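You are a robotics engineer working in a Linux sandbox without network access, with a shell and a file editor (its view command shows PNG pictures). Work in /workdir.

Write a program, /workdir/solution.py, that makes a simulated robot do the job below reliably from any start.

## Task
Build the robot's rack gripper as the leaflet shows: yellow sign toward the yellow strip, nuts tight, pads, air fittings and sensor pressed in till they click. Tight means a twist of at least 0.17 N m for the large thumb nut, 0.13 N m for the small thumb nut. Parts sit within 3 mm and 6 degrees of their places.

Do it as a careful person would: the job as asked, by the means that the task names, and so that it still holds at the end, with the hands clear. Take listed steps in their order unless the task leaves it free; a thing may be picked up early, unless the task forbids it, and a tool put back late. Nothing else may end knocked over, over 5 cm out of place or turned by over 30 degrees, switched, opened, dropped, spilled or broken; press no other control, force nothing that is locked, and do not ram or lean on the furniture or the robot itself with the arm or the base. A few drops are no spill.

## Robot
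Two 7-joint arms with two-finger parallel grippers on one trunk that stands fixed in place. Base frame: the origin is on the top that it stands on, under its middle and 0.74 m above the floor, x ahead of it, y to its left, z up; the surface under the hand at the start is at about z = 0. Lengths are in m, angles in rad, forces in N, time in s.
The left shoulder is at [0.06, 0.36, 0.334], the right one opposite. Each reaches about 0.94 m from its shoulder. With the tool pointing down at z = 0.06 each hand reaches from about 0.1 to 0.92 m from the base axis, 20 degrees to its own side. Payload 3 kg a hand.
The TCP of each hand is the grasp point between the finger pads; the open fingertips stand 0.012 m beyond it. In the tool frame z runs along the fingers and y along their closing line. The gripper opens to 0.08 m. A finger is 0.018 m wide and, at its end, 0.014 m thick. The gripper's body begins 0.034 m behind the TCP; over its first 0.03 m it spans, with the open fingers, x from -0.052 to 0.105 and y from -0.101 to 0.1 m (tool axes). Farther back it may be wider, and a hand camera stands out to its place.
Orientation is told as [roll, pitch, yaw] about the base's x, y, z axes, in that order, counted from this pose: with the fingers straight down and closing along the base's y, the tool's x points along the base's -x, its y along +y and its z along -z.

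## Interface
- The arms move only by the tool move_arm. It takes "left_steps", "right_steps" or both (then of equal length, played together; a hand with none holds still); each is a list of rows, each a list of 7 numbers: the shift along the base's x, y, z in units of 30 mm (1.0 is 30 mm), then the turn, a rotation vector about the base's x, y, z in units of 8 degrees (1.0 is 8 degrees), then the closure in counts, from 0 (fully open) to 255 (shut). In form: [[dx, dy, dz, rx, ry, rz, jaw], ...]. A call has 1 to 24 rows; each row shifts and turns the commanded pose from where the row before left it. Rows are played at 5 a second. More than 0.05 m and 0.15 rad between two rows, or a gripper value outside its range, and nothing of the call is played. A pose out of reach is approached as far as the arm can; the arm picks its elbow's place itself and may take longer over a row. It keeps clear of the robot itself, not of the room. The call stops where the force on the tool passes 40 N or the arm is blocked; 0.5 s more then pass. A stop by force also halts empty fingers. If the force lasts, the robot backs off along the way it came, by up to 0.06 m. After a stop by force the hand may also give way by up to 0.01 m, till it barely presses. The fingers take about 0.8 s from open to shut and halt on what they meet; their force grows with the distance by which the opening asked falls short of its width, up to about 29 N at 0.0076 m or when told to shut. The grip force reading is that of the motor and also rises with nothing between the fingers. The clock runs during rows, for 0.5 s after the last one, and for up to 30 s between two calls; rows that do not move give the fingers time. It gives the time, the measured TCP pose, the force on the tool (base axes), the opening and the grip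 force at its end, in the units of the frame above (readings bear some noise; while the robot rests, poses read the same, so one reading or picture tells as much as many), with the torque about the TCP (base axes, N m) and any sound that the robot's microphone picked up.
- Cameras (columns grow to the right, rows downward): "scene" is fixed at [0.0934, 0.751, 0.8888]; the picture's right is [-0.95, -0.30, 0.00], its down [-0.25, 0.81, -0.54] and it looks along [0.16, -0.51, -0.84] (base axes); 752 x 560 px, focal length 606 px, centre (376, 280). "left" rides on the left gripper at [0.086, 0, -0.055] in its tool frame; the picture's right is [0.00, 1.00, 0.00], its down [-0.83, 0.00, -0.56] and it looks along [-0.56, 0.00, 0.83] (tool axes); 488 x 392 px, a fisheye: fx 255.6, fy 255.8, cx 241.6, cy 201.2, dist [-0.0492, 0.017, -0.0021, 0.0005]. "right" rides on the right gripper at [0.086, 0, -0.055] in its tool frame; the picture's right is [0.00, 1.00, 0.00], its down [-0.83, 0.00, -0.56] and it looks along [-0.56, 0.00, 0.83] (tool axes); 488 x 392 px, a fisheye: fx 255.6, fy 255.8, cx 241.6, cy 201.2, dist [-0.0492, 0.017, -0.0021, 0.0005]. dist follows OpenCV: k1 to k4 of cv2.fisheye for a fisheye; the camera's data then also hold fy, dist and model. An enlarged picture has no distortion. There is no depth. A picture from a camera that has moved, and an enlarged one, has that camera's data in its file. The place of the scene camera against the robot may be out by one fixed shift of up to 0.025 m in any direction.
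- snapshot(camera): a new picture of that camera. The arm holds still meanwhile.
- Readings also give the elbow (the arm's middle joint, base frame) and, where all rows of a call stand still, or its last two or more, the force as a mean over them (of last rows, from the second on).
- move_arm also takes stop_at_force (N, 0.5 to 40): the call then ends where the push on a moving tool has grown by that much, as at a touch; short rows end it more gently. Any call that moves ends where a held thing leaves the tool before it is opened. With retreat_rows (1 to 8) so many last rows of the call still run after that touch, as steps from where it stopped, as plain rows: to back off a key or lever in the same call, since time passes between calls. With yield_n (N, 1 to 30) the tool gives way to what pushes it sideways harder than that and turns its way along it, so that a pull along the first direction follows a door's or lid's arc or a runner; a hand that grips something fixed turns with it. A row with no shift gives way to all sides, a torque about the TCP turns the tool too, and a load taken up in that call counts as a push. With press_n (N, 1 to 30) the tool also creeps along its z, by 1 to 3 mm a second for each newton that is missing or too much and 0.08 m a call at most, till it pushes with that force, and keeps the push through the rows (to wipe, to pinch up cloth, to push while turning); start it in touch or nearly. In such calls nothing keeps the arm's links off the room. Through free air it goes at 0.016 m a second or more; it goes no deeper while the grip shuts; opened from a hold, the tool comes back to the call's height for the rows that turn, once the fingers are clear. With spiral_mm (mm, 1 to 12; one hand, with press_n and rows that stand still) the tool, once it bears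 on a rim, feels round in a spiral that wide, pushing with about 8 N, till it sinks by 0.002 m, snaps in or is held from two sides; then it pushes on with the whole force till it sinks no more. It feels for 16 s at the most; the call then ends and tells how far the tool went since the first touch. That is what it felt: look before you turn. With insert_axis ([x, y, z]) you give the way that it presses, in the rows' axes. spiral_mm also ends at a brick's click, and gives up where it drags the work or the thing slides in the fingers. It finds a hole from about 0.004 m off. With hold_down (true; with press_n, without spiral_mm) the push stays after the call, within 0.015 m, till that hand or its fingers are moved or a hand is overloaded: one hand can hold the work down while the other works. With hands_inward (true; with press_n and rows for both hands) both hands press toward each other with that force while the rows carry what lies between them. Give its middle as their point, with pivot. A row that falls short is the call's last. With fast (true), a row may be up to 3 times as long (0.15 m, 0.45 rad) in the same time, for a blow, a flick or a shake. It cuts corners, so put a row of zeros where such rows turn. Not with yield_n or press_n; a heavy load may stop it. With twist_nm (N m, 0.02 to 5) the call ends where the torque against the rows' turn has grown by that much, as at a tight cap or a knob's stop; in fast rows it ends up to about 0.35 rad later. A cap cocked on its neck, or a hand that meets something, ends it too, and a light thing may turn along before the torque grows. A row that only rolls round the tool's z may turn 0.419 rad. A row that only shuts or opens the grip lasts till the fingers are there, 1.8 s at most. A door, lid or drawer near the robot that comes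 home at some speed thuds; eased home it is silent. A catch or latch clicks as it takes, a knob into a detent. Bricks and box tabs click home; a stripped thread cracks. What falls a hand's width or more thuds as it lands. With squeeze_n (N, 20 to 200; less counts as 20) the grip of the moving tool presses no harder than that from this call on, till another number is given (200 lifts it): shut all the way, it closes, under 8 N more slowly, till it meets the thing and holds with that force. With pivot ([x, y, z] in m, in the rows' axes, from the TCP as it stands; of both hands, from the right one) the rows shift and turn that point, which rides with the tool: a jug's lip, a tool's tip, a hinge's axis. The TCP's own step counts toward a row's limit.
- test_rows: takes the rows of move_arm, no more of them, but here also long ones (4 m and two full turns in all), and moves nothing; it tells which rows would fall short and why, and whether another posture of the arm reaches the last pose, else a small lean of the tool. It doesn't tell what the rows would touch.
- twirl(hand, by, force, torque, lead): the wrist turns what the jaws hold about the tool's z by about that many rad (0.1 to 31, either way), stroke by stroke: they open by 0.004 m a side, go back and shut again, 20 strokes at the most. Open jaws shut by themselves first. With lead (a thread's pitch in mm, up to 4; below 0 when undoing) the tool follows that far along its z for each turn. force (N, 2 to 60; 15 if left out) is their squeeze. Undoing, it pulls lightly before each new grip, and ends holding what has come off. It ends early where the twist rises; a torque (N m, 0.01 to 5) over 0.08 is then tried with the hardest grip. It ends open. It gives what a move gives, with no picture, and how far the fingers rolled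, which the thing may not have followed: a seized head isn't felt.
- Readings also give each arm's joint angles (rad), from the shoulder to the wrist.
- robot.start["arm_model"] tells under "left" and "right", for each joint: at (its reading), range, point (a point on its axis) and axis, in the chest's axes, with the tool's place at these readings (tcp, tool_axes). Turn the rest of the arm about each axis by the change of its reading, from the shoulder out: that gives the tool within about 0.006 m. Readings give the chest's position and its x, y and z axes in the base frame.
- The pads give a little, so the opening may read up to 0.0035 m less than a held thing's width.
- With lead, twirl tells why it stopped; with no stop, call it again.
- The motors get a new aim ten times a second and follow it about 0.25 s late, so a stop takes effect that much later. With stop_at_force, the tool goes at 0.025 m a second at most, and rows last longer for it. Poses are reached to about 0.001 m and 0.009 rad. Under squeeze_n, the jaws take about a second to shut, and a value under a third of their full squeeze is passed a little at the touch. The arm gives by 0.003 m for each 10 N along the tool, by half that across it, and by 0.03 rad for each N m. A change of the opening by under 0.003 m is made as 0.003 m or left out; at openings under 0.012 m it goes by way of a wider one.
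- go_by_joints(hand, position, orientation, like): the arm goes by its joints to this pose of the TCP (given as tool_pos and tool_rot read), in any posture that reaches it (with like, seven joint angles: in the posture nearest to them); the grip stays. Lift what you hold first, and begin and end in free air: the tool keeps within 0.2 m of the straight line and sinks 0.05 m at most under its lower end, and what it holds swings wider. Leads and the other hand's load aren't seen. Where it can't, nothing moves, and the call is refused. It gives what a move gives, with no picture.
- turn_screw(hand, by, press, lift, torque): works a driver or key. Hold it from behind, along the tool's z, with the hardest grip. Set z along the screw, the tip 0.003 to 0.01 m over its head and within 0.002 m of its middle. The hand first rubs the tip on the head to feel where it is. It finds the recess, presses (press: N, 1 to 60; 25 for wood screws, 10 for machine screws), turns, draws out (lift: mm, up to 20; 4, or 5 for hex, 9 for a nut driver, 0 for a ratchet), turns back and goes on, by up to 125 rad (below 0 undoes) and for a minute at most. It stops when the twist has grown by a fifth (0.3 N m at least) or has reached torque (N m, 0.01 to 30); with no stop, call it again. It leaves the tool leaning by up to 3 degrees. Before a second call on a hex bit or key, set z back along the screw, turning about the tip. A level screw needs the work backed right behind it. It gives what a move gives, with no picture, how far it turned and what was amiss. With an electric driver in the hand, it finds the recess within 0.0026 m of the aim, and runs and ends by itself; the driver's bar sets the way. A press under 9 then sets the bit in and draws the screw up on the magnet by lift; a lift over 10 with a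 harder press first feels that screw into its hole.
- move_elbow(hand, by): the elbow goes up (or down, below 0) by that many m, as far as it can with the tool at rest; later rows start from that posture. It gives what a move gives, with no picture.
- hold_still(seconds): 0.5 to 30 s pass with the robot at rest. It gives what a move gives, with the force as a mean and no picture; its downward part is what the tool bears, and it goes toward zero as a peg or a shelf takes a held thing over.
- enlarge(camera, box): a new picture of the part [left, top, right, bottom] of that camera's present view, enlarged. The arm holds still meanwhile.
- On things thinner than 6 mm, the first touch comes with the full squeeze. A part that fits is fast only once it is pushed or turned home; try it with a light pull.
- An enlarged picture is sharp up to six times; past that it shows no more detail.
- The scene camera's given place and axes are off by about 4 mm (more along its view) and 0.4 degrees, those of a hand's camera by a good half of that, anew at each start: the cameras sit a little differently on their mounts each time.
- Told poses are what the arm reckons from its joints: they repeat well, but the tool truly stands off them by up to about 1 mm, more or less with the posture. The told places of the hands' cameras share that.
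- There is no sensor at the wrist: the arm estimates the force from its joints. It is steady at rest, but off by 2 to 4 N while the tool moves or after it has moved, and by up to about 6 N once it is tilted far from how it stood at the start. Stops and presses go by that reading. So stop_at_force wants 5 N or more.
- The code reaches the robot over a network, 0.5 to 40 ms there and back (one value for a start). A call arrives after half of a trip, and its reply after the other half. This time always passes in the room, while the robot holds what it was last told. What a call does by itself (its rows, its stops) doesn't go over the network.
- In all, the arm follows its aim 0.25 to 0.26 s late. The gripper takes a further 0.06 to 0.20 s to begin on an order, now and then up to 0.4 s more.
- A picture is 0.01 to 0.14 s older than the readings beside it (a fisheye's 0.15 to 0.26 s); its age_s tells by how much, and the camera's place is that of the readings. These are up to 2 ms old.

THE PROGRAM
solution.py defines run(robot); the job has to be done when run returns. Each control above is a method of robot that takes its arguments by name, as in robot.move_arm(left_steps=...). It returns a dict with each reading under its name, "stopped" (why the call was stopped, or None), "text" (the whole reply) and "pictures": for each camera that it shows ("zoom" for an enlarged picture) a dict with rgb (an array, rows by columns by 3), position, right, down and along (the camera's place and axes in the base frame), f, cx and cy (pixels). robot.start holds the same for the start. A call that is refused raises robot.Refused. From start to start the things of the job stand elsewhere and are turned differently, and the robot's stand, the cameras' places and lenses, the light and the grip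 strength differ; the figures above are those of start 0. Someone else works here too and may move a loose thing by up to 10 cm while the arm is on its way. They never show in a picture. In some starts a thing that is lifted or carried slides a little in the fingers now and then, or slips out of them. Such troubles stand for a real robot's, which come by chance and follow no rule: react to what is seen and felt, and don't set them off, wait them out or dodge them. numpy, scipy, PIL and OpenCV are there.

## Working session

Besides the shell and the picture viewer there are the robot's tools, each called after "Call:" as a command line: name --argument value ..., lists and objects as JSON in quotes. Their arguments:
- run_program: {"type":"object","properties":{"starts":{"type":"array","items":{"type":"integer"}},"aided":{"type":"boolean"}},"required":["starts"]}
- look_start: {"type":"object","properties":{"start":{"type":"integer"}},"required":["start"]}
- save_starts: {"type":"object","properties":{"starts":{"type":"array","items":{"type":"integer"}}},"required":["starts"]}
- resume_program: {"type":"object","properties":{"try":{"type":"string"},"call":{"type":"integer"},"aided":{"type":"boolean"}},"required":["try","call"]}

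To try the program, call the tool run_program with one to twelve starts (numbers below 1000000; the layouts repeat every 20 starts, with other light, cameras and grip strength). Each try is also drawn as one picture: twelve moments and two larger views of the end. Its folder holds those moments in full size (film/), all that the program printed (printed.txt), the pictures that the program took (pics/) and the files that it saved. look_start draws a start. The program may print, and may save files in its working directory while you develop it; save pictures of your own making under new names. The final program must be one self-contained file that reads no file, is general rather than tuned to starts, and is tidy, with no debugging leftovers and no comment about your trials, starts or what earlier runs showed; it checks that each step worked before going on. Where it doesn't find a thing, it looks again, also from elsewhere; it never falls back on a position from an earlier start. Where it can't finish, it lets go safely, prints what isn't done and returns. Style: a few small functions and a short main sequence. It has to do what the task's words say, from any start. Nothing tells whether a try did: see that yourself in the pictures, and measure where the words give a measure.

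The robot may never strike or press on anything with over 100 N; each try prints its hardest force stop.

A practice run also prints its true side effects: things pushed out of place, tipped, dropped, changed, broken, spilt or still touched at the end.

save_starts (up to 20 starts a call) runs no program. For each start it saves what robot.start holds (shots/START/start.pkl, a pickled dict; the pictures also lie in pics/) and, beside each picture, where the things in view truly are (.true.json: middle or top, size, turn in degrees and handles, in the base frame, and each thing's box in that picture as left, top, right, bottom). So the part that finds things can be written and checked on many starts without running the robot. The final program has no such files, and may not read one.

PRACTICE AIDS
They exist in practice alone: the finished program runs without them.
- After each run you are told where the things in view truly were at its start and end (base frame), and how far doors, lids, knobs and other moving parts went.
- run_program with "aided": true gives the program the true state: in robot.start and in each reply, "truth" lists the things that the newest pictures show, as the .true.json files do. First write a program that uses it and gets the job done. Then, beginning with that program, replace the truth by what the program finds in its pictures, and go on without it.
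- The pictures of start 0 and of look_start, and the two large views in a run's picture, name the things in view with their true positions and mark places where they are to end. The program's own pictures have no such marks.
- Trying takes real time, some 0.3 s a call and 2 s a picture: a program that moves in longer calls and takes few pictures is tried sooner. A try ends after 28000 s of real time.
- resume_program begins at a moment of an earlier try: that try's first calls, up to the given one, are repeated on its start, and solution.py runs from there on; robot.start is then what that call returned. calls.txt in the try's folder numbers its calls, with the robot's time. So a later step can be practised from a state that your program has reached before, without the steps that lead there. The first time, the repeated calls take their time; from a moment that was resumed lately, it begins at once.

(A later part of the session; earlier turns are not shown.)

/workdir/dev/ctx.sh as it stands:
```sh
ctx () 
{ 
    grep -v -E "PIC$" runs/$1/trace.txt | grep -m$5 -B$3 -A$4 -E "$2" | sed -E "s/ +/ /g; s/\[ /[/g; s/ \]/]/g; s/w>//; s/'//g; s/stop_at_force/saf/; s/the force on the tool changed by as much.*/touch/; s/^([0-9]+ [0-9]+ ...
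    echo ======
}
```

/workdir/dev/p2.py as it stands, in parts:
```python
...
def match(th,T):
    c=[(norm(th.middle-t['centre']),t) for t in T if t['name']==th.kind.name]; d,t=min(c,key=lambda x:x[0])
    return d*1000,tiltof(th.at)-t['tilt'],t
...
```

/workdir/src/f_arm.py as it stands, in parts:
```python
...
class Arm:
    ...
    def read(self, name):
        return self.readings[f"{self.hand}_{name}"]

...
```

Call:
run_program --starts '[14,0,11,8,15]' --aided true

```text
start 14: the program ran to its end; ended at 3117 s after 1943 calls; force stops 0; side effects: none; picture: runs/030_start14/film.png
truly, at the start (base frame, m): tool plate middle [0.319, 0.054, 0.026], turned -5.0 degrees; adapter plate middle [0.366, 0.307, 0.022], turned -83.0 degrees; gripper body middle [0.212, 0.312, 0.041], turned 42.0 degrees; gripper finger middle [0.331, -0.127, 0.035], turned 117.0 degrees; gripper finger middle [0.305, -0.17, 0.035], turned -90.0 degrees; large thumb nut middle [0.14, -0.015, 0.009], turned -13.0 degrees; small thumb nut middle [0.264, -0.258, 0.019], turned 89.0 degrees; finger pad middle [0.356, -0.271, 0.018], turned 79.0 degrees; large thumb nut middle [0.277, -0.134, 0.02], turned 81.0 degrees; small thumb nut middle [0.165, -0.276, 0.009], turned 93.0 degrees; finger pad middle [0.427, -0.302, 0.011], turned -97.0 degrees; green air fitting middle [0.35, -0.206, 0.018], turned -151.0 degrees; red air fitting middle [0.331, -0.064, 0.007], turned 111.0 degrees; rack sensor middle [0.394, -0.25, 0.043], turned -90.0 degrees; gripper leaflet middle [0.614, -0.07, 0.133], turned -91.0 degrees
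truly, at the end (base frame, m): tool plate middle [0.318, 0.053, 0.026], turned -5.0 degrees; adapter plate middle [0.317, 0.057, 0.028], turned -5.0 degrees; gripper body middle [0.318, 0.056, 0.061], turned -5.0 degrees; gripper finger middle [0.321, 0.091, 0.095], turned -3.0 degrees; gripper finger middle [0.316, 0.022, 0.095], turned 176.0 degrees; large thumb nut middle [0.376, 0.051, 0.047], turned 91.0 degrees; small thumb nut middle [0.317, 0.036, 0.088], turned -14.0 degrees; finger pad middle [0.322, 0.111, 0.113], turned 177.0 degrees; large thumb nut middle [0.26, 0.06, 0.047], turned -93.0 degrees; small thumb nut middle [0.32, 0.076, 0.088], turned -82.0 degrees; finger pad middle [0.315, 0.002, 0.113], turned 176.0 degrees; green air fitting middle [0.276, 0.106, 0.043], turned 46.0 degrees; red air fitting middle [0.368, 0.099, 0.043], turned -146.0 degrees; rack sensor middle [0.36, 0.005, 0.053], turned 157.0 degrees; teal scrub top middle [0.434, 0.629, 0.041], its own corners (two of the hem, then the upper outer ends) [[0.32, 0.635, 0.002], [0.451, 0.654, 0.001], [0.334, 0.528, 0.006], [0.363, 0.698, 0.001]], the middle of its top edge [0.567, 0.602, 0.003], 13% lying open
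Mishap: the large thumb nut slipped out of the hand.
Mishap: the left arm finds no way to its goal.
Mishap: the left arm finds no way to its goal.
Mishap: the small thumb nut slipped out of the hand.
Mishap: the small thumb nut isn't where it should be.
Mishap: the small thumb nut isn't where it should be.
The rack gripper is built.

start 0: the program ran to its end; ended at 2349 s after 1542 calls; force stops 0; side effects: none; picture: runs/030_start0/film.png
truly, at the start (base frame, m): tool plate middle [0.38, 0.195, 0.026], turned -83.0 degrees; adapter plate middle [0.4, 0.431, 0.022], turned -107.0 degrees; gripper body middle [0.299, 0.533, 0.041], turned -117.0 degrees; gripper finger middle [0.386, 0.027, 0.035], turned 116.0 degrees; gripper finger middle [0.406, -0.03, 0.035], turned -159.0 degrees; large thumb nut middle [0.223, -0.042, 0.009], turned 169.0 degrees; small thumb nut middle [0.29, -0.175, 0.008], turned 178.0 degrees; finger pad middle [0.389, -0.106, 0.018], turned -30.0 degrees; large thumb nut middle [0.216, 0.004, 0.009], turned 10.0 degrees; small thumb nut middle [0.22, -0.176, 0.008], turned -134.0 degrees; finger pad middle [0.435, -0.144, 0.018], turned 179.0 degrees; green air fitting middle [0.421, -0.226, 0.007], turned 132.0 degrees; red air fitting middle [0.334, -0.112, 0.018], turned 168.0 degrees; rack sensor middle [0.444, -0.1, 0.043], turned -90.0 degrees; gripper leaflet middle [0.643, 0.116, 0.133], turned -91.0 degrees; finger parts board middle [0.352, -0.04, 0.012], turned -90.0 degrees
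truly, at the end (base frame, m): tool plate middle [0.379, 0.194, 0.026], turned -85.0 degrees; adapter plate middle [0.383, 0.194, 0.028], turned 95.0 degrees; gripper body middle [0.383, 0.194, 0.061], turned -85.0 degrees; gripper finger middle [0.418, 0.197, 0.095], turned -85.0 degrees; gripper finger middle [0.349, 0.192, 0.095], turned 95.0 degrees; small thumb nut middle [0.363, 0.192, 0.088], turned -125.0 degrees; finger pad middle [0.329, 0.19, 0.113], turned 96.0 degrees; large thumb nut middle [0.377, 0.252, 0.047], turned -31.0 degrees; small thumb nut middle [0.403, 0.196, 0.088], turned 135.0 degrees; finger pad middle [0.438, 0.199, 0.113], turned 95.0 degrees; green air fitting middle [0.425, 0.244, 0.043], turned -88.0 degrees; red air fitting middle [0.433, 0.153, 0.043], turned -68.0 degrees; rack sensor middle [0.34, 0.144, 0.053], turned -131.0 degrees
Mishap: the green air fitting slipped out of the hand.
Mishap: the large thumb nut isn't where it should be.
The rack gripper is built.

start 11: the program ran to its end; ended at 2231 s after 1485 calls; force stops 1, the hardest at 40 N; side effects: none; picture: runs/030_start11/film.png
truly, at the start (base frame, m): tool plate middle [0.415, 0.091, 0.026], turned 81.0 degrees; adapter plate middle [0.41, 0.342, 0.022], turned -103.0 degrees; gripper body middle [0.257, 0.367, 0.041], turned 153.0 degrees; gripper finger middle [0.355, -0.065, 0.035], turned -90.0 degrees; gripper finger middle [0.355, -0.12, 0.035], turned -90.0 degrees; large thumb nut middle [0.297, -0.013, 0.011], turned -39.0 degrees; small thumb nut middle [0.252, -0.168, 0.019], turned -177.0 degrees; finger pad middle [0.418, -0.113, 0.018], turned 85.0 degrees; large thumb nut middle [0.196, 0.011, 0.009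], turned -141.0 degrees; small thumb nut middle [0.301, -0.279, 0.008], turned -126.0 degrees; finger pad middle [0.389, -0.21, 0.018], turned -18.0 degrees; green air fitting middle [0.485, -0.078, 0.007], turned -17.0 degrees; red air fitting middle [0.421, -0.276, 0.007], turned -27.0 degrees; rack sensor middle [0.444, -0.2, 0.043], turned -90.0 degrees; gripper leaflet middle [0.643, 0.066, 0.133], turned -90.0 degrees; finger parts board middle [0.352, -0.14, 0.012], turned -90.0 degrees
truly, at the end (base frame, m): tool plate middle [0.412, 0.091, 0.026], turned 79.0 degrees; adapter plate middle [0.409, 0.091, 0.028], turned 79.0 degrees; gripper body middle [0.409, 0.09, 0.061], turned 79.0 degrees; gripper finger middle [0.444, 0.084, 0.095], turned -102.0 degrees; gripper finger middle [0.375, 0.097, 0.095], turned 79.0 degrees; large thumb nut middle [0.42, 0.148, 0.047], turned 115.0 degrees; small thumb nut middle [0.429, 0.087, 0.088], turned -146.0 degrees; finger pad middle [0.356, 0.1, 0.113], turned 78.0 degrees; large thumb nut middle [0.397, 0.034, 0.047], turned 87.0 degrees; small thumb nut middle [0.39, 0.094, 0.088], turned 107.0 degrees; finger pad middle [0.464, 0.08, 0.113], turned 78.0 degrees; green air fitting middle [0.354, 0.055, 0.043], turned 87.0 degrees; red air fitting middle [0.372, 0.146, 0.043], turned 86.0 degrees; rack sensor middle [0.464, 0.127, 0.053], turned 77.0 degrees; teal scrub top middle [0.484, 0.679, 0.041], its own corners (two of the hem, then the upper outer ends) [[0.37, 0.686, 0.002], [0.501, 0.704, 0.001], [0.384, 0.578, 0.006], [0.413, 0.749, 0.001]], the middle of its top edge [0.617, 0.652, 0.003], 13% lying open
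Mishap: the finger pad lies the other way round.
The rack gripper is built.

start 8: the program crashed; ended at 2749 s after 1232 calls; force stops 0; side effects: none; picture: runs/030_start8/film.png
truly, at the start (base frame, m): tool plate middle [0.331, 0.11, 0.026], turned -82.0 degrees; adapter plate middle [0.372, 0.33, 0.022], turned -90.0 degrees; gripper body middle [0.231, 0.365, 0.041], turned -84.0 degrees; gripper finger middle [0.354, -0.17, 0.035], turned 148.0 degrees; gripper finger middle [0.301, -0.164, 0.035], turned -149.0 degrees; large thumb nut middle [0.15, 0.002, 0.009], turned -26.0 degrees; small thumb nut middle [0.129, -0.187, 0.008], turned -69.0 degrees; finger pad middle [0.391, -0.021, 0.014], turned -150.0 degrees; large thumb nut middle [0.274, -0.048, 0.02], turned 43.0 degrees; small thumb nut middle [0.237, -0.276, 0.009], turned 0.0 degrees; finger pad middle [0.345, -0.018, 0.007], turned -3.0 degrees; green air fitting middle [0.43, -0.177, 0.007], turned 106.0 degrees; red air fitting middle [0.344, -0.241, 0.018], turned -163.0 degrees; rack sensor middle [0.394, -0.2, 0.043], turned -90.0 degrees; gripper leaflet middle [0.583, 0.098, 0.133], turned -98.0 degrees; finger parts board middle [0.302, -0.14, 0.012], turned -90.0 degrees
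truly, at the end (base frame, m): tool plate middle [0.331, 0.11, 0.026], turned -82.0 degrees; adapter plate middle [0.372, 0.33, 0.022], turned -90.0 degrees; gripper body middle [0.231, 0.365, 0.041], turned -84.0 degrees; gripper finger middle [0.354, -0.17, 0.035], turned 148.0 degrees; gripper finger middle [0.301, -0.164, 0.035], turned -149.0 degrees; large thumb nut middle [0.15, 0.002, 0.009], turned -26.0 degrees; small thumb nut middle [0.129, -0.187, 0.008], turned -69.0 degrees; finger pad middle [0.391, -0.021, 0.014], turned -150.0 degrees; large thumb nut middle [0.274, -0.048, 0.02], turned 43.0 degrees; small thumb nut middle [0.237, -0.276, 0.009], turned 0.0 degrees; finger pad middle [0.345, -0.018, 0.007], turned -3.0 degrees; green air fitting middle [0.722, -0.111, 0.007], turned 11.0 degrees; red air fitting middle [0.387, 0.071, 0.043], turned 79.0 degrees; rack sensor middle [0.394, -0.2, 0.043], turned -90.0 degrees; gripper leaflet middle [0.583, 0.098, 0.133], turned -98.0 degrees; gripper body board middle [0.302, 0.33, 0.009], turned -90.0 degrees
Mishap: the green air fitting slipped out of the hand.
Mishap: the green air fitting isn't where it should be.
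Mishap: the green air fitting isn't where it should be.
Mishap: the green air fitting isn't where it should be.
Mishap: the green air fitting offers no grip.
Mishap: the green air fitting isn't where it should be.
Mishap: the green air fitting offers no grip.
Traceback (most recent call last):
  File "solution.py", line 1887, in run
    build(bench)
    ~~~~~^^^^^^^
  File "solution.py", line 1865, in build
    install(name, bench.plate, *SOCKETS[colour], 25.5)
    ~~~~~~~^^^^^^^^^^^^^^^^^^^^^^^^^^^^^^^^^^^^^^^^^^^
  File "solution.py", line 1862, in install
    return persist(bench, fasten, KINDS[name], base, flat(x * MM, y * MM, z * MM, yaw))
  File "solution.py", line 1839, in persist
    recover(bench, mishap)
    ~~~~~~~^^^^^^^^^^^^^^^
  File "solution.py", line 1993, in w
    if LAST["tries"] > 6 or name == "recover" and time.time() - T0 > 4200: raise RuntimeError("dev cap")
                                                                           ^^^^^^^^^^^^^^^^^^^^^^^^^^^^^
RuntimeError: dev cap

start 15: the program ran to its end; ended at 2740 s after 1749 calls; force stops 1, the hardest at 40 N; side effects: none; picture: runs/030_start15/film.png
truly, at the start (base frame, m): tool plate middle [0.302, 0.099, 0.026], turned 169.0 degrees; adapter plate middle [0.435, 0.358, 0.022], turned -80.0 degrees; gripper body middle [0.265, 0.415, 0.041], turned 63.0 degrees; gripper finger middle [0.353, -0.113, 0.035], turned 52.0 degrees; gripper finger middle [0.458, -0.025, 0.035], turned 139.0 degrees; large thumb nut middle [0.197, -0.045, 0.009], turned 157.0 degrees; small thumb nut middle [0.183, -0.25, 0.008], turned -152.0 degrees; finger pad middle [0.342, -0.26, 0.013], turned -137.0 degrees; large thumb nut middle [0.221, -0.134, 0.009], turned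 111.0 degrees; small thumb nut middle [0.214, -0.19, 0.008], turned -33.0 degrees; finger pad middle [0.41, -0.116, 0.018], turned 69.0 degrees; green air fitting middle [0.474, -0.259, 0.007], turned -129.0 degrees; red air fitting middle [0.394, -0.265, 0.01], turned -123.0 degrees; rack sensor middle [0.444, -0.2, 0.043], turned -90.0 degrees; gripper leaflet middle [0.661, 0.061, 0.133], turned -96.0 degrees; finger parts board middle [0.352, -0.14, 0.012], turned -90.0 degrees
truly, at the end (base frame, m): tool plate middle [0.301, 0.097, 0.026], turned 168.0 degrees; adapter plate middle [0.301, 0.094, 0.028], turned -12.0 degrees; gripper body middle [0.301, 0.095, 0.061], turned 168.0 degrees; gripper finger middle [0.307, 0.129, 0.095], turned -11.0 degrees; gripper finger middle [0.294, 0.061, 0.095], turned 168.0 degrees; large thumb nut middle [0.357, 0.083, 0.047], turned 59.0 degrees; small thumb nut middle [0.297, 0.075, 0.088], turned 179.0 degrees; finger pad middle [0.29, 0.041, 0.113], turned -12.0 degrees; large thumb nut middle [0.243, 0.106, 0.047], turned 77.0 degrees; small thumb nut middle [0.305, 0.114, 0.088], turned -127.0 degrees; finger pad middle [0.311, 0.149, 0.113], turned -11.0 degrees; green air fitting middle [0.336, 0.039, 0.043], turned -5.0 degrees; red air fitting middle [0.246, 0.058, 0.043], turned -88.0 degrees; rack sensor middle [0.265, 0.15, 0.053], turned 112.0 degrees; teal scrub top middle [0.484, 0.679, 0.041], its own corners (two of the hem, then the upper outer ends) [[0.37, 0.685, 0.002], [0.501, 0.704, 0.001], [0.384, 0.578, 0.006], [0.413, 0.748, 0.001]], the middle of its top edge [0.617, 0.652, 0.003], 13% lying open
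Mishap: the red air fitting doesn't sit in the hand as it should.
Mishap: the gripper body doesn't sit in the hand as it should.
Mishap: the gripper finger doesn't sit in the hand as it should.
Mishap: the small thumb nut doesn't sit in the hand as it should.
Mishap: the finger pad lies the other way round.
The rack gripper is built.
```

```bash
cd /workdir; . dev/ctx.sh; ctx 030_start8 "^#### recover" 8 0 1 200; grep -E "^(####|== (next_move|recognise|survey))" runs/030_start8/trace.txt | sed -E "s/ +/ /g; s/\[ /[/g; s/rss [0-9]+//" | cut -c1-170 | sed -n '/recover/,$p' | grep -v "recognise cpu [0-9.]* $" | head -40; ctx 030_start11 "STOP.*40" 4 4 1 200;  ctx 030_start15 "STOP.*40" 4 4 1 200
```

```text
 check_place v55 green air fitting d [2.1 -0.2 0.] [-0.4 -0.7 1.5] z 6.7 0.53 true[-0.1 2.2 0.1] tilt92
 way [16]
228 480s come_down>move r 11 {saf: 12} [430. -364. 16.1] y-28 t[0 44] F [-0.5 0. 0.] Tz -0.26 gap 28.5 
229 481s grip>stay r 1 [430. -364.1 16.2] y-28 t[0 44] F [-0.8 -0.1 0.2] Tz -0.24 gap 12.0 
230 482s take>move r 4 [430.2 -364. 20.8] y-28 t[0 44] F [-0.9 -1.1 -0.9] Tz -0.36 gap 11.8 
231 484s lift>move r 6 [430.4 -363.8 45.9] y-28 t[0 44] F [0.8 0.8 -1.7] Tz -0.21 gap 11.8 
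 check_hold v56 green air fitting d [-0.2 0.3 -0.4] [-0.3 -0.6 0.] z 35.8 0.87 0.87 0.4 0.87 0.86 0.86 0.87 true[-0.4 0.3 0.7] tilt92
234 line_up>travel>follomove move_arm REFUSED the green air fitting slipped out of the hand {right_steps: [[0.0, 0.0, 1.4508333333333334, 5.733813395064361e-16, 4.412742085162066e-16, -2.1852436666633
#### recover Missing(the green air fitting slipped out of the hand) rss 592 wall 705
======
#### recover Missing('the green air fitting slipped out of the hand')  wall 705
== recognise cpu 4.9 large thumb nut [150.1 2.4 9.4] tilt1 true[-0.1 -0.4 -0.4] tilt0
== recognise cpu 7.7 large thumb nut [274.3 -47.5 20.2] tilt1 true[-0.3 -0.5 -0.2] tilt0
== recognise cpu 5.5 small thumb nut [129.2 -186.3 8.3] tilt1 true[-0.2 -0.7 -0.3] tilt0
== survey cpu 142.5 lacks ['green air fitting']
#### fasten green air fitting  wall 1260
#### recover Missing("the green air fitting isn't where it should be")  wall 1260
== recognise cpu 4.6 large thumb nut [150. 2.6 9.2] tilt1 true[-0. -0.6 -0.2] tilt0
== recognise cpu 4.1 small thumb nut [129.2 -186.4 8. ] tilt1 true[-0.2 -0.6 0. ] tilt0
== recognise cpu 1.8 small thumb nut [237.3 -276.3 9.4] tilt88 true[-0.3 0.3 -0.4] tilt90
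== recognise cpu 7.5 gripper finger [286.1 35.8 26.9] tilt116 true[14.9 -199.8 8.1] tilt0 | gripper finger [302.5 27.5 57.1] tilt117 true[-1.5 -191.5 -22.1] tilt0 | rack 
== survey cpu 56.1 lacks ['green air fitting']
#### fasten green air fitting  wall 1538
#### recover Missing("the green air fitting isn't where it should be")  wall 1538
== recognise cpu 3.7 large thumb nut [150. 2.5 9.3] tilt1 true[-0. -0.5 -0.3] tilt0
== recognise cpu 6.5 small thumb nut [129.4 -186.4 8.7] tilt1 true[-0.4 -0.6 -0.7] tilt0
== recognise cpu 5.9 large thumb nut [274.4 -47.5 19.9] tilt1 true[-0.4 -0.5 0.1] tilt0
== recognise cpu 5.3 small thumb nut [237.5 -276.1 7.6] tilt89 true[-0.5 0.1 1.4] tilt90
== survey cpu 106.3 lacks ['green air fitting']
#### fasten green air fitting  wall 2018
#### recover Missing("the green air fitting isn't where it should be")  wall 2018
== recognise cpu 4.0 large thumb nut [150. 2.6 9.4] tilt1 true[0. -0.6 -0.4] tilt0
== recognise cpu 3.0 small thumb nut [129.3 -186.5 8.8] tilt2 true[-0.3 -0.5 -0.8] tilt0
== recognise cpu 7.5 large thumb nut [274.4 -47.5 19.8] tilt0 true[-0.4 -0.5 0.2] tilt0
== recognise cpu 5.1 small thumb nut [237.3 -276.2 7. ] tilt89 true[-0.3 0.2 2. ] tilt90
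== recognise cpu 13.6 green air fitting [372.2 167.1 13.2] tilt13 true[349.8 -278.1 -6.2] tilt92
== survey cpu 125.0 lacks []
#### fasten green air fitting  wall 2581
#### recover Missing('the green air fitting offers no grip')  wall 2584
== recognise cpu 4.0 large thumb nut [150.1 2.6 9.1] tilt1 true[-0.1 -0.6 -0.1] tilt0
== recognise cpu 4.7 small thumb nut [129.1 -186.7 6.6] tilt1 true[-0.1 -0.3 1.4] tilt0
== recognise cpu 4.4 small thumb nut [237.4 -276.1 6.9] tilt89 true[-0.4 0.1 2.1] tilt90
== recognise cpu 7.5 large thumb nut [274.3 -47.6 19.9] tilt1 true[-0.3 -0.4 0.1] tilt0
== survey cpu 114.9 lacks ['green air fitting']
#### fasten green air fitting  wall 3103
#### recover Missing("the green air fitting isn't where it should be")  wall 3103
== recognise cpu 6.0 large thumb nut [150. 2.5 9.6] tilt1 true[-0. -0.5 -0.6] tilt0
== recognise cpu 7.7 small thumb nut [237.5 -276.3 7.2] tilt89 true[-0.5 0.3 1.8] tilt90
== recognise cpu 7.1 large thumb nut [274.2 -47.5 19.9] tilt0 true[-0.2 -0.5 0.1] tilt0
== recognise cpu 6.4 small thumb nut [129.3 -186.6 7.1] tilt2 true[-0.3 -0.4 0.9] tilt0
549 997s tighten>stroke r 3 [400.1 35.1 54.8] y59 t[0 0] F [-3.6 1.8 -1.1] Tz 0.21 gap 23.2 
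550 998s grip>stay r 1 [400. 35.1 54.8] y59 t[0 0] F [1.5 -0.3 -1.1] Tz -0.13 gap 30.0 
== stroke cpu 0.0 twist 0.34
551 1000s tighten>stroke r 3 [402.7 35.1 56.5] y123 t[0 0] F [1.9 -1.1 -0.8] Tz -0.06 gap 30.0 
552 1000s grip>stay r 1 [400.2 33. 56.] y123 t[0 0] F [3.2 0.7 -2.1] Tz 0.06 gap 22.0 STOP the force on the tool passed its limit at 40 N (the readings are from 
553 1002s tighten>stroke r 3 [399.2 33. 56.] y63 t[0 -1] F [-5.7 -2.6 1.5] Tz -0.07 gap 22.4 
554 1003s grip>stay r 1 [399.3 33.1 56.] y63 t[0 0] F [-0.5 -1.2 -0.1] Tz -0.19 gap 29.2 
== stroke cpu 0.0 twist 0.12
555 1004s tighten>stroke r 3 [400.3 33.5 56.5] y125 t[0 0] F [2.6 -1.9 -2.] Tz 0.05 gap 29.2 
======
1494 2370s tighten>stroke r 5 [296.8 75.8 96.8] y32 t[0 0] F [-2.1 -3.5 -0.3] Tz -0.02 gap 16.8 
1495 2372s grip>stay r 1 [296.8 75.7 96.7] y32 t[0 0] F [-0.7 -0.5 -0.7] Tz -0.01 gap 23.9 
== stroke cpu 0.0 twist -0.01
1496 2373s tighten>stroke r 5 [298.2 76.8 97.3] y127 t[0 0] F [-0.1 -2.3 0.2] Tz -0.2 gap 23.9 
1497 2374s grip>stay r 1 [296.7 75.3 96.9] y127 t[0 0] F [0. -1.7 0.5] Tz -0.17 gap 16.8 STOP the force on the tool passed its limit at 40 N (the readings are from 
1498 2376s tighten>stroke r 5 [297. 75.5 96.7] y32 t[0 0] F [-2.2 -1.5 0.8] Tz 0.18 gap 16.8 
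1499 2377s grip>stay r 1 [297. 75.4 96.6] y32 t[0 0] F [-1.7 -1.3 0.3] Tz 0.18 gap 23.9 
== stroke cpu 0.0 twist 0.00
1500 2378s tighten>stroke r 5 [296.5 75.8 96.8] y127 t[0 0] F [-0.3 -0.7 -2.2] Tz 0.05 gap 23.9 
======
```

View /workdir/runs/030_start8/film.png

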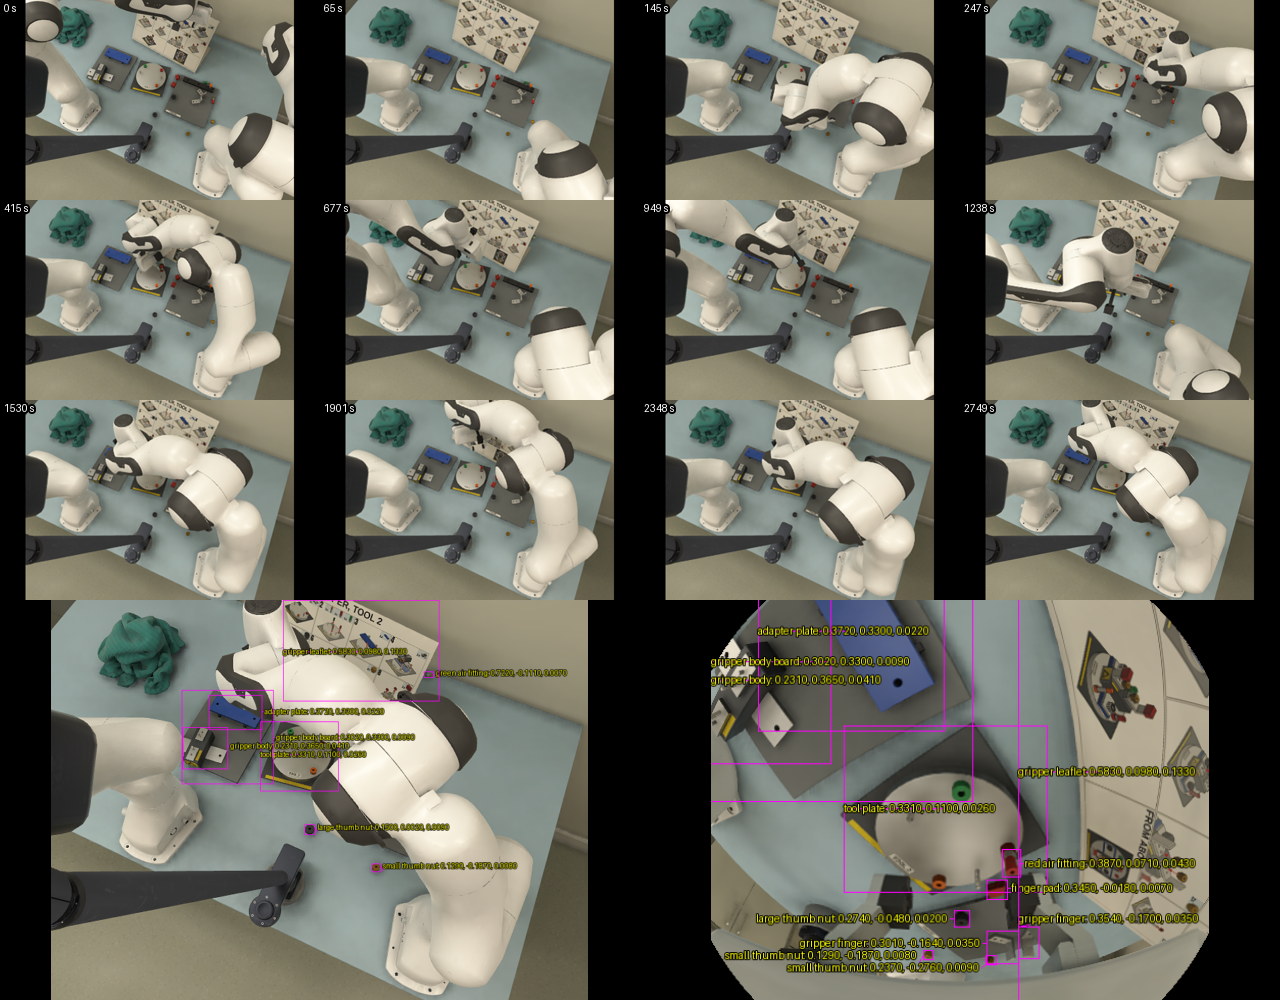

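```bash
cd /workdir && cat > dev/slips.py <<'E'
import glob,re,numpy as np
for f in sorted(glob.glob('/workdir/runs/02[3-9]_*/trace.txt')+glob.glob('/workdir/runs/03*/trace.txt')):
    L=open(f).read().split('\n')
    for i,l in enumerate(L):
        m=re.search(r'REFUSED the (.*) slipped',l)
        if not m: continue
        name=m[1]; prev=[x for x in L[:i] if re.match(r'\d+ \d+s',x)]; shut=[x for x in prev if 'take>' in x or 'shut_on' in x or 'grip>stay' in x][-1]
        nxt=[x for x in L[i:] if re.match(r'\d+ \d+s',x) and x.split()[3]==prev[-1].split()[3]][0]
        pos=lambda x:np.array(re.search(r'\[([-\d. ]+)\] y',x)[1].split(),float)
        fo=None
        for x in L[i:]:
            if x.startswith('#### fasten'): break
            for mm in re.finditer(name+r' \[([-\d. ]+)\]',x) if x.startswith('== recognise') else (): fo=np.array(mm[1].split(),float)
        T=lambda x:int(x.split()[1][:-1])
        print(f[14:26],f"{name:18s}",l.split()[1][-28:],'t',T(nxt)-T(shut),'from',pos(prev[-1]).round(),'to',pos(nxt).round(),'found',fo if fo is None else (fo.round(),int(np.hypot(*(fo-pos(nxt))[:2]))))
E
python dev/slips.py | sed 's/array//; s/  */ /g' | cut -c1-200
```

```text
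023_start0/t small thumb nut mount>fetch>take>move t 3 from [ 291. -174. 15.] to [ 291. -174. 70.] found (([ 291., -175., 9.]), 1)
024_start0/t small thumb nut set_down>travel>follow>move t 8 from [ 346. -301. 47.] to [ 374. -292. 73.] found (([ 358., -319., 9.]), 31)
024_start0/t small thumb nut take>_lift>lift>move t 3 from [ 357. -319. 15.] to [ 358. -318. 70.] found (([ 359., -341., 9.]), 23)
024_start1/t red air fitting line_up>travel>follow>move t 9 from [ 347. -295. 46.] to [443. -44. 150.] found (([418., -58., 18.]), 29)
025_start12/ green air fitting set_down>travel>follow>move t 7 from [344. -23. 56.] to [ 402. -134. 102.] found (([394., -82., 17.]), 52)
025_start12/ small thumb nut take>_lift>lift>move t 2 from [ 225. -141. 16.] to [ 226. -142. 70.] found (([ 227., -137., 10.]), 4)
025_start12/ small thumb nut line_up>travel>follow>move t 4 from [ 226. -132. 52.] to [ 248. -112. 184.] found (([ 204., -152., 9.]), 59)
025_start12/ small thumb nut set_down>travel>follow>move t 6 from [ 205. -151. 44.] to [ 352. -238. 66.] found (([ 348., -244., 9.]), 7)
025_start8/t red air fitting set_down>travel>follow>move t 8 from [ 345. -246. 55.] to [ 394. -305. 67.] found (([ 384., -302., 6.]), 10)
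027_start0/t adapter plate line_up>travel>follow>move t 7 from [400. 431. 63.] to [384. 194. 120.] found None
027_start11/ rack sensor line_up>travel>follow>move t 10 from [ 444. -200. 95.] to [465. 130. 147.] found (([469., 168., 20.]), 38)
027_start11/ gripper body fetch>take>lift>move t 6 from [257. 368. 42.] to [257. 368. 122.] found (([268., 366., 41.]), 10)
027_start11/ large thumb nut line_up>travel>follow>move t 5 from [398. 31. 80.] to [402. 35. 144.] found (([408., 24., 46.]), 12)
027_start11/ large thumb nut line_up>travel>follow>move t 6 from [407. 22. 81.] to [403. 34. 140.] found (([409., 14., 46.]), 20)
027_start11/ large thumb nut line_up>travel>follow>move t 6 from [406. 14. 74.] to [408. 19. 120.] found (([414., 16., 46.]), 6)
027_start11/ large thumb nut ree_hands>put_back>lift>move t 2 from [251. 680. 420.] to [251. 680. 420.] found (([397., 9., 56.]), 686)Traceback (most recent call last):
  File "/workdir/dev/slips.py", line 8, in <module>
    nxt=[x for x in L[i:] if re.match(r'\d+ \d+s',x) and x.split()[3]==prev[-1].split()[3]][0]
        ~~~~~~~~~~~~~~~~~~~~~~~~~~~~~~~~~~~~~~~~~~~~~~~~~~~~~~~~~~~~~~~~~~~~~~~~~~~~~~~~~~~^^^
IndexError: list index out of range
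```

```bash
cd /workdir && sed -i 's/\[3\]\]\[0\]$/[3]]; nxt=(nxt or prev[-1:])[0]/' dev/slips.py; python dev/slips.py | sed 's/array//; s/  */ /g' | cut -c1-200 | tail -n +17; . dev/ctx.sh; ctx 030_start8 "^#### recover" 1 8 1 200; grep -m1 -o "slipped.*" runs/030_start8/trace.txt | sed -E 's/([0-9]\.[0-9]{2})[0-9]+(e-[0-9]+)?/\1\2/g' | cut -c1-700
```

```text
027_start11/ large thumb nut line_up>travel>follow>move t 0 from [396. 15. 90.] to [396. 15. 90.] found None
027_start14/ green air fitting set_down>travel>follow>move t 8 from [ 351. -207. 55.] to [540. 340. 175.] found (([515., 234., 7.]), 109)
028_start15/ green air fitting fetch>take>lift>move t 5 from [ 474. -258. 19.] to [ 474. -258. 66.] found (([ 476., -259., 6.]), 2)
028_start15/ adapter plate _travel>travel>follow>move t 6 from [296. 84. 98.] to [297. 87. 138.] found (([289., 67., 28.]), 22)
028_start16/ adapter plate fetch>set_down>lower>move t 13 from [ 476. -292. 97.] to [ 476. -292. 91.] found (([ 454., -304., 24.]), 25)
028_start16/ adapter plate _travel>travel>follow>move t 8 from [ 499. -362. 72.] to [ 501. -361. 210.] found None
028_start16/ adapter plate _travel>travel>follow>move t 6 from [ 541. -369. 44.] to [486. 29. 83.] found None
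028_start17/ small thumb nut mount>fetch>set_down>move t 12 from [ 453. -224. 41.] to [ 453. -224. 54.] found (([ 473., -214., 10.]), 23)
028_start17/ finger pad _travel>travel>follow>move t 11 from [ 501. -240. 60.] to [ 507. -260. 73.] found (([ 447., -260., 7.]), 60)
028_start19/ adapter plate ee_hands>put_back>lower>move t 10 from [314. 217. 28.] to [314. 217. 38.] found (([298., 165., 32.]), 54)
030_start0/t green air fitting set_down>travel>follow>move t 9 from [ 422. -227. 45.] to [ 422. -264. 64.] found (([ 420., -254., 7.]), 9)
030_start14/ large thumb nut line_up>travel>follow>move t 8 from [140. -14. 46.] to [197. 30. 108.] found (([179., 36., 11.]), 18)
030_start14/ small thumb nut set_down>travel>follow>move t 8 from [ 340. -359. 44.] to [499. 232. 148.] found None
030_start8/t green air fitting line_up>travel>follow>move t 8 from [ 430. -364. 46.] to [ 485. -182. 247.] found None
234 line_up>travel>follomove move_arm REFUSED the green air fitting slipped out of the hand {right_steps: [[0.0, 0.0, 1.4508333333333334, 5.733813395064361e-16, 4.412742085162066e-16, -2.1852436666633
#### recover Missing(the green air fitting slipped out of the hand) rss 592 wall 705
235 489s lift>move l 4 [250. 680.8 420.2] y45 t[0 0] F [-1.6 -0.8 0.3] Tz 0.02 gap 80.0 
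236 490s grip>stay l 1 [250. 680.8 420.2] y45 t[0 0] F [-1.6 -0.5 0.2] Tz 0.03 gap 40.0 
237 492s lift>move r 6 [485.3 -182.3 247.1] y33 t[1 10] F [2. 1.4 -1.3] Tz -0.37 gap 0.0 
238 493s grip>stay r 1 [485.3 -182.3 247.] y33 t[1 10] F [1.9 1.4 -1.3] Tz -0.37 gap 40.0 
239 495s unwind>move r 6 [485.5 -182.8 360.] y33 t[1 10] F [1.6 0.7 -0.7] Tz -0.4 gap 40.0 
240 500s use>unwind r go_by_joints {position: [0.5012694027933107, -0.2717882425158928, 0.4139], orientation: [0, 0, 0.19730377079884245], like: [0.19730377079884245, -0.43145, 0.00768, 2.56389, 0.003
242 503s look_round>follomove r 15 [508.3 -215.6 152.2] y-52 t[0 34] F [-0.6 1.6 -1.3] Tz -0.05 gap 40.0 
245 505s look_round>follomove r 7 [479.4 -169.1 156.9] y-72 t[0 12] F [-0.4 0.4 -0.6] Tz -0.28 gap 40.0 
======
slipped out of the hand {'right_steps': [[0.0, 0.0, 1.45, 5.73e-16, 4.41e-16, -2.18e-17, 255], [0.0, 0.0, 1.45, 0.0, 4.84e-16, -6.65e-17, 255], [0.0, 0.0, 1.45, 5.73e-16, 4.41e-16, -2.18e-17, 255], [0.0, 0.0, 1.45, 0.0, 6.83e-16, 3.28e-17, 255], [0.28, 0.57, 0.0, -0.12, -0.44, 0.81, 255], [0.28, 0.57, 0.0, -0.12, -0.44, 0.81, 255], [0.28, 0.57, 0.0, -0.12, -0.44, 0.81, 255], [0.28, 0.57, 0.0, -0.12, -0.44, 0.81, 255], [0.16, 0.67, 0.0, 0.08, -0.45, 0.81, 255], [0.16, 0.67, 0.0, 0.08, -0.45, 0.81, 255], [0.16, 0.67, 0.0, 0.08, -0.45, 0.81, 255], [0.16, 0.67, 0.0, 0.08, -0.45, 0.81, 255], [0.02, 0.74, 0.0, 0.27, -0.37, 0.81, 255], [0.02, 0.74, 0.0, 0.27, -0.37, 0.81, 255], [0.02, 0.74, 0.0, 0.
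```

```bash
cd /workdir && grep -E "^[0-9]+ " runs/030_start11/trace.txt | awk '$1>=488 && $1<=600' | sed -E "s/ +/ /g; s/\[ /[/g; s/tighten>//" | cut -c1-92 | grep -v PIC | awk 'NR<=14 || (NR>=50 && NR<=100)'; grep -E "^== stroke cpu" runs/030_start11/trace.txt | awk '{printf "%s ", $6}'
```

```text
488 916s stroke>shut_on>grip>stay r 1 [401.1 34.6 55.4] y124 t[0 0] F [-2.2 -2.2 0.4] Tz -0.
489 917s fasten>w>stroke r 4 [400.9 34.6 55.1] y39 t[0 0] F [-1.9 -1.3 -1.6] Tz -0.2 gap 21.
490 918s w>stroke>grip>stay r 1 [401. 34.6 55.1] y39 t[0 0] F [3.5 -1.9 -1.6] Tz -0.19 gap 2
491 920s fasten>w>stroke r 4 [402.3 35.4 55.7] y124 t[0 0] F [1.7 -0.1 -0.4] Tz -0.22 gap 29
492 921s stroke>shut_on>grip>stay r 1 [401.5 34. 55.4] y124 t[0 0] F [-3. -2.5 0. ] Tz -0.15
493 922s fasten>w>stroke r 4 [400.5 34.6 55. ] y39 t[0 0] F [-3.7 -3.4 -0.2] Tz -0.04 gap 21
494 924s w>stroke>grip>stay r 1 [400.5 34.6 55. ] y39 t[0 0] F [1.5 -1.5 -0.2] Tz -0.06 gap 
495 926s fasten>w>stroke r 4 [402.7 34.9 56.4] y125 t[0 0] F [1.1 -0.9 -0.9] Tz -0.23 gap 29
496 927s stroke>shut_on>grip>stay r 1 [401. 34.7 55.8] y124 t[0 0] F [-2.9 -2.1 0. ] Tz -0.2
497 928s fasten>w>stroke r 4 [400.8 34.7 55.6] y39 t[0 0] F [-4.2 -1. 0.3] Tz 0.01 gap 21.6 
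498 929s w>stroke>grip>stay r 1 [400.8 34.7 55.6] y39 t[0 0] F [0.4 -2. 0.3] Tz 0.03 gap 29.
499 931s fasten>w>stroke r 4 [402.3 34.6 56.4] y125 t[0 0] F [1.7 -1.4 -1.4] Tz -0.25 gap 29
500 932s stroke>shut_on>grip>stay r 1 [400.7 34.5 56. ] y124 t[0 0] F [-4.8 -4.1 0.2] Tz -0.
501 933s fasten>w>stroke r 4 [400.7 34.4 55.7] y39 t[0 0] F [-4.3 -1.6 0.9] Tz -0.19 gap 21.
537 982s fasten>w>stroke r 4 [401.3 35.5 56.2] y44 t[0 0] F [-4. 0.2 0.9] Tz -0.11 gap 23.2 
538 983s w>stroke>grip>stay r 1 [401.3 35.5 56.1] y44 t[0 0] F [0.8 -1.3 0. ] Tz -0.11 gap 3
539 984s fasten>w>stroke r 4 [402.3 34.8 55.9] y125 t[0 0] F [2.8 -2. 0.2] Tz -0.1 gap 30.0 
540 985s stroke>shut_on>grip>stay r 1 [400.2 33.6 55.8] y124 t[0 0] F [-4. -6.3 0.7] Tz -0.1
541 987s fasten>w>stroke r 4 [400.7 35.5 56.2] y50 t[0 0] F [-2.7 0. 0.6] Tz -0.04 gap 23.2 
542 988s w>stroke>grip>stay r 1 [400.7 35.4 56.1] y50 t[0 0] F [2.4 -0.3 -1.8] Tz -0.23 gap 
543 989s fasten>w>stroke r 4 [402.5 35.2 55.5] y124 t[0 0] F [1.4 -0.3 -0.9] Tz -0.11 gap 29
544 990s stroke>shut_on>grip>stay r 1 [399.8 33.3 56. ] y124 t[0 0] F [-7.6 -6. 3.8] Tz -0.1
545 992s fasten>w>stroke r 4 [400.7 35.4 55.9] y54 t[0 0] F [-2.5 0.5 -0.1] Tz 0.17 gap 23.2
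546 994s w>stroke>grip>stay r 1 [400.6 35.4 55.9] y54 t[0 0] F [2.9 -0.4 0. ] Tz -0.05 gap 2
547 995s fasten>w>stroke r 4 [403.2 34.7 55.6] y124 t[0 0] F [-0.8 -2.1 0. ] Tz -0.08 gap 29
548 996s stroke>shut_on>grip>stay r 1 [400.4 32.8 55.4] y123 t[0 0] F [-7.3 -7.3 -0.5] Tz -0
549 997s fasten>w>stroke r 3 [400.1 35.1 54.8] y59 t[0 0] F [-3.6 1.8 -1.1] Tz 0.21 gap 23.2
550 998s w>stroke>grip>stay r 1 [400. 35.1 54.8] y59 t[0 0] F [1.5 -0.3 -1.1] Tz -0.13 gap 3
551 1000s fasten>w>stroke r 3 [402.7 35.1 56.5] y123 t[0 0] F [1.9 -1.1 -0.8] Tz -0.06 gap 3
552 1000s stroke>shut_on>grip>stay r 1 [400.2 33. 56. ] y123 t[0 0] F [3.2 0.7 -2.1] Tz 0.06
553 1002s fasten>w>stroke r 3 [399.2 33. 56. ] y63 t[0 -1] F [-5.7 -2.6 1.5] Tz -0.07 gap 22
554 1003s w>stroke>grip>stay r 1 [399.3 33.1 56. ] y63 t[0 0] F [-0.5 -1.2 -0.1] Tz -0.19 ga
555 1004s fasten>w>stroke r 3 [400.3 33.5 56.5] y125 t[0 0] F [2.6 -1.9 -2. ] Tz 0.05 gap 29
556 1005s stroke>shut_on>grip>stay r 1 [400.4 33.1 56.3] y124 t[0 0] F [1.4 -3.1 -1.2] Tz 0.
557 1006s fasten>w>stroke r 3 [398.9 32.8 56.1] y69 t[0 0] F [-0.4 -2. -0.2] Tz 0.35 gap 21.
558 1008s w>stroke>grip>stay r 1 [398.8 32.8 56. ] y69 t[0 0] F [1.6 -1.5 -0.2] Tz 0.01 gap 
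559 1009s fasten>w>stroke r 3 [400.6 33. 55.1] y124 t[0 0] F [2.4 0.1 -1.1] Tz -0.03 gap 29.
560 1010s stroke>shut_on>grip>stay r 1 [400.6 32.8 55.4] y124 t[0 0] F [2.3 0.3 -0.9] Tz 0.0
561 1011s fasten>w>stroke r 3 [398.8 33.3 55.5] y73 t[0 0] F [-0.6 -2.1 -0.8] Tz -0.26 gap 2
562 1012s w>stroke>grip>stay r 1 [400.2 33. 56.1] y74 t[0 0] F [2.1 -1.5 -1.4] Tz -0.26 gap 
563 1013s fasten>w>stroke r 3 [400.2 33.7 55.8] y124 t[0 0] F [1.2 -1.7 0.4] Tz -0.06 gap 28
564 1014s stroke>shut_on>grip>stay r 1 [400.4 32. 55.5] y124 t[1 0] F [1.5 -4. 0. ] Tz -0.26
565 1016s fasten>w>stroke r 3 [398.8 33.1 55.7] y79 t[0 0] F [-1.6 -0.8 0.7] Tz -0.09 gap 22
566 1016s w>stroke>grip>stay r 1 [400.7 33.3 56.4] y79 t[0 0] F [2.4 0.1 0.5] Tz -0.15 gap 2
567 1018s fasten>w>stroke r 3 [400.7 33.3 56.2] y125 t[0 0] F [1.9 1.1 -1.3] Tz -0.13 gap 29
568 1019s stroke>shut_on>grip>stay r 1 [399.9 32.2 55.6] y124 t[1 0] F [-1.8 0. -0.3] Tz -0.
569 1020s fasten>w>stroke r 4 [399.1 34.1 55.8] y39 t[0 0] F [-1.1 -0.4 -0.9] Tz 0.18 gap 23
570 1021s w>stroke>grip>stay r 1 [400.3 33.4 56. ] y39 t[0 0] F [1. -0.7 -1.4] Tz 0.11 gap 2
571 1022s fasten>w>stroke r 4 [400.5 33. 55.8] y125 t[0 0] F [2. -1.4 -1.9] Tz 0.0 gap 29.2 
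572 1023s stroke>shut_on>grip>stay r 1 [399.6 32.4 56.3] y124 t[1 0] F [-1.8 -5.6 1.6] Tz 0.
573 1025s fasten>w>stroke r 4 [399.1 34.3 56.2] y44 t[0 0] F [-2.8 3.2 -1.3] Tz 0.0 gap 23.2
574 1026s w>stroke>grip>stay r 1 [399.1 34.3 56.1] y44 t[0 0] F [0.2 0. -1.4] Tz -0.13 gap 2
575 1028s fasten>w>stroke r 4 [400.4 32.4 56.5] y124 t[0 0] F [2. -0.2 0.1] Tz -0.03 gap 29.
576 1029s stroke>shut_on>grip>stay r 1 [399.5 32.2 56.3] y124 t[0 0] F [-2.3 -3.7 3. ] Tz 0.
577 1030s fasten>w>stroke r 4 [399.3 34.3 56.2] y49 t[0 0] F [-2. 2.4 -0.5] Tz -0.04 gap 23.
578 1032s w>stroke>grip>stay r 1 [399.4 34.4 56.3] y49 t[0 0] F [2.5 -0.6 -0.5] Tz -0.23 gap
579 1033s fasten>w>stroke r 4 [399.7 33.5 56.6] y124 t[0 0] F [1.9 -0.2 -1.4] Tz -0.17 gap 2
580 1034s stroke>shut_on>grip>stay r 1 [398.8 32.7 56.1] y123 t[1 0] F [-0.8 -2.3 -0.1] Tz -
581 1036s fasten>w>stroke r 4 [398.7 33.8 56. ] y54 t[0 0] F [-5. -0.4 -0.5] Tz -0.05 gap 22
582 1037s w>stroke>grip>stay r 1 [398.8 33.8 56. ] y54 t[0 0] F [0.9 -1. -0.7] Tz -0.13 gap 
583 1038s fasten>w>stroke r 4 [400.2 33.2 56.2] y124 t[0 0] F [3.4 0.2 0.7] Tz -0.11 gap 29.
584 1039s stroke>shut_on>grip>stay r 1 [398.9 32.2 55.9] y124 t[0 0] F [0.3 -2.7 0.8] Tz -0.
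585 1040s fasten>w>stroke r 3 [398.3 33.8 56.1] y59 t[0 0] F [-4.3 -1.4 0.8] Tz 0.26 gap 22.
586 1042s w>stroke>grip>stay r 1 [398.3 33.8 56.1] y59 t[0 0] F [0.9 -0.1 -0.6] Tz -0.18 gap
587 1044s fasten>lift>move r 6 [400.3 32.6 85.6] y58 t[0 0] F [1.7 -0.9 -0.7] Tz -0.2 gap 30
-0.03 -0.02 -0.04 0.07 0.01 0.06 -0.01 0.01 0.05 -0.02 -0.05 -0.02 -0.04 0.01 -0.01 0.02 -0.02 -0.01 0.02 0.01 -0.03 0.00 -0.08 0.13 0.01 0.05 0.00 0.19 0.22 0.34 0.12 0.34 0.00 0.06 0.07 0.13 0.19 0.08 0.44 -0.01 -0.02 0.13 -0.02 0.02 0.05 -0.07 0.16 -0.04 0.08 -0.08 0.03 -0.05 0.01 0.02 -0.02 -0.04 -0.05 -0.02 0.01 -0.05 0.00 0.00 -0.01 0.02 0.02 -0.11 -0.03 0.03 -0.02 -0.07 -0.06 0.01 -0.01 -0.01 0.02 -0.06 0.03 0.10 0.17 -0.09 0.00 -0.03 -0.02 -0.04 -0.05 0.00 -0.10 0.09 -0.05 -0.03 -0.01 0.10 0.14 0.38 0.31 -0.05 0.08 0.17 0.20 0.24 0.15 0.08 -0.03 0.09 0.09 0.05 0.19 0.35 0.03 0.02 -0.01 -0.03 -0.02 -0.06 0.04 0.00 0.01 0.05 -0.02 0.01 0.01 -0.01 0.03 -0.01 -0.01 -0.03 0.13 0.00 -0.02 -0.01 0.15 0.09 0.07 0.29 0.29 0.25 0.16 -0.08 0.02 0.01 0.07 0.13 0.09 0.09 0.19 -0.02 -0.01 0.05 0.06 0.24 -0.03 -0.11 -0.01 -0.06 -0.09 -0.13 -0.01 0.07 -0.03 0.06 -0.08 0.03 0.12 -0.01 -0.01 0.00 0.05 -0.01 0.31 0.11 -0.16 -0.10 0.01 0.13 0.11 0.23 0.34 0.26 
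```

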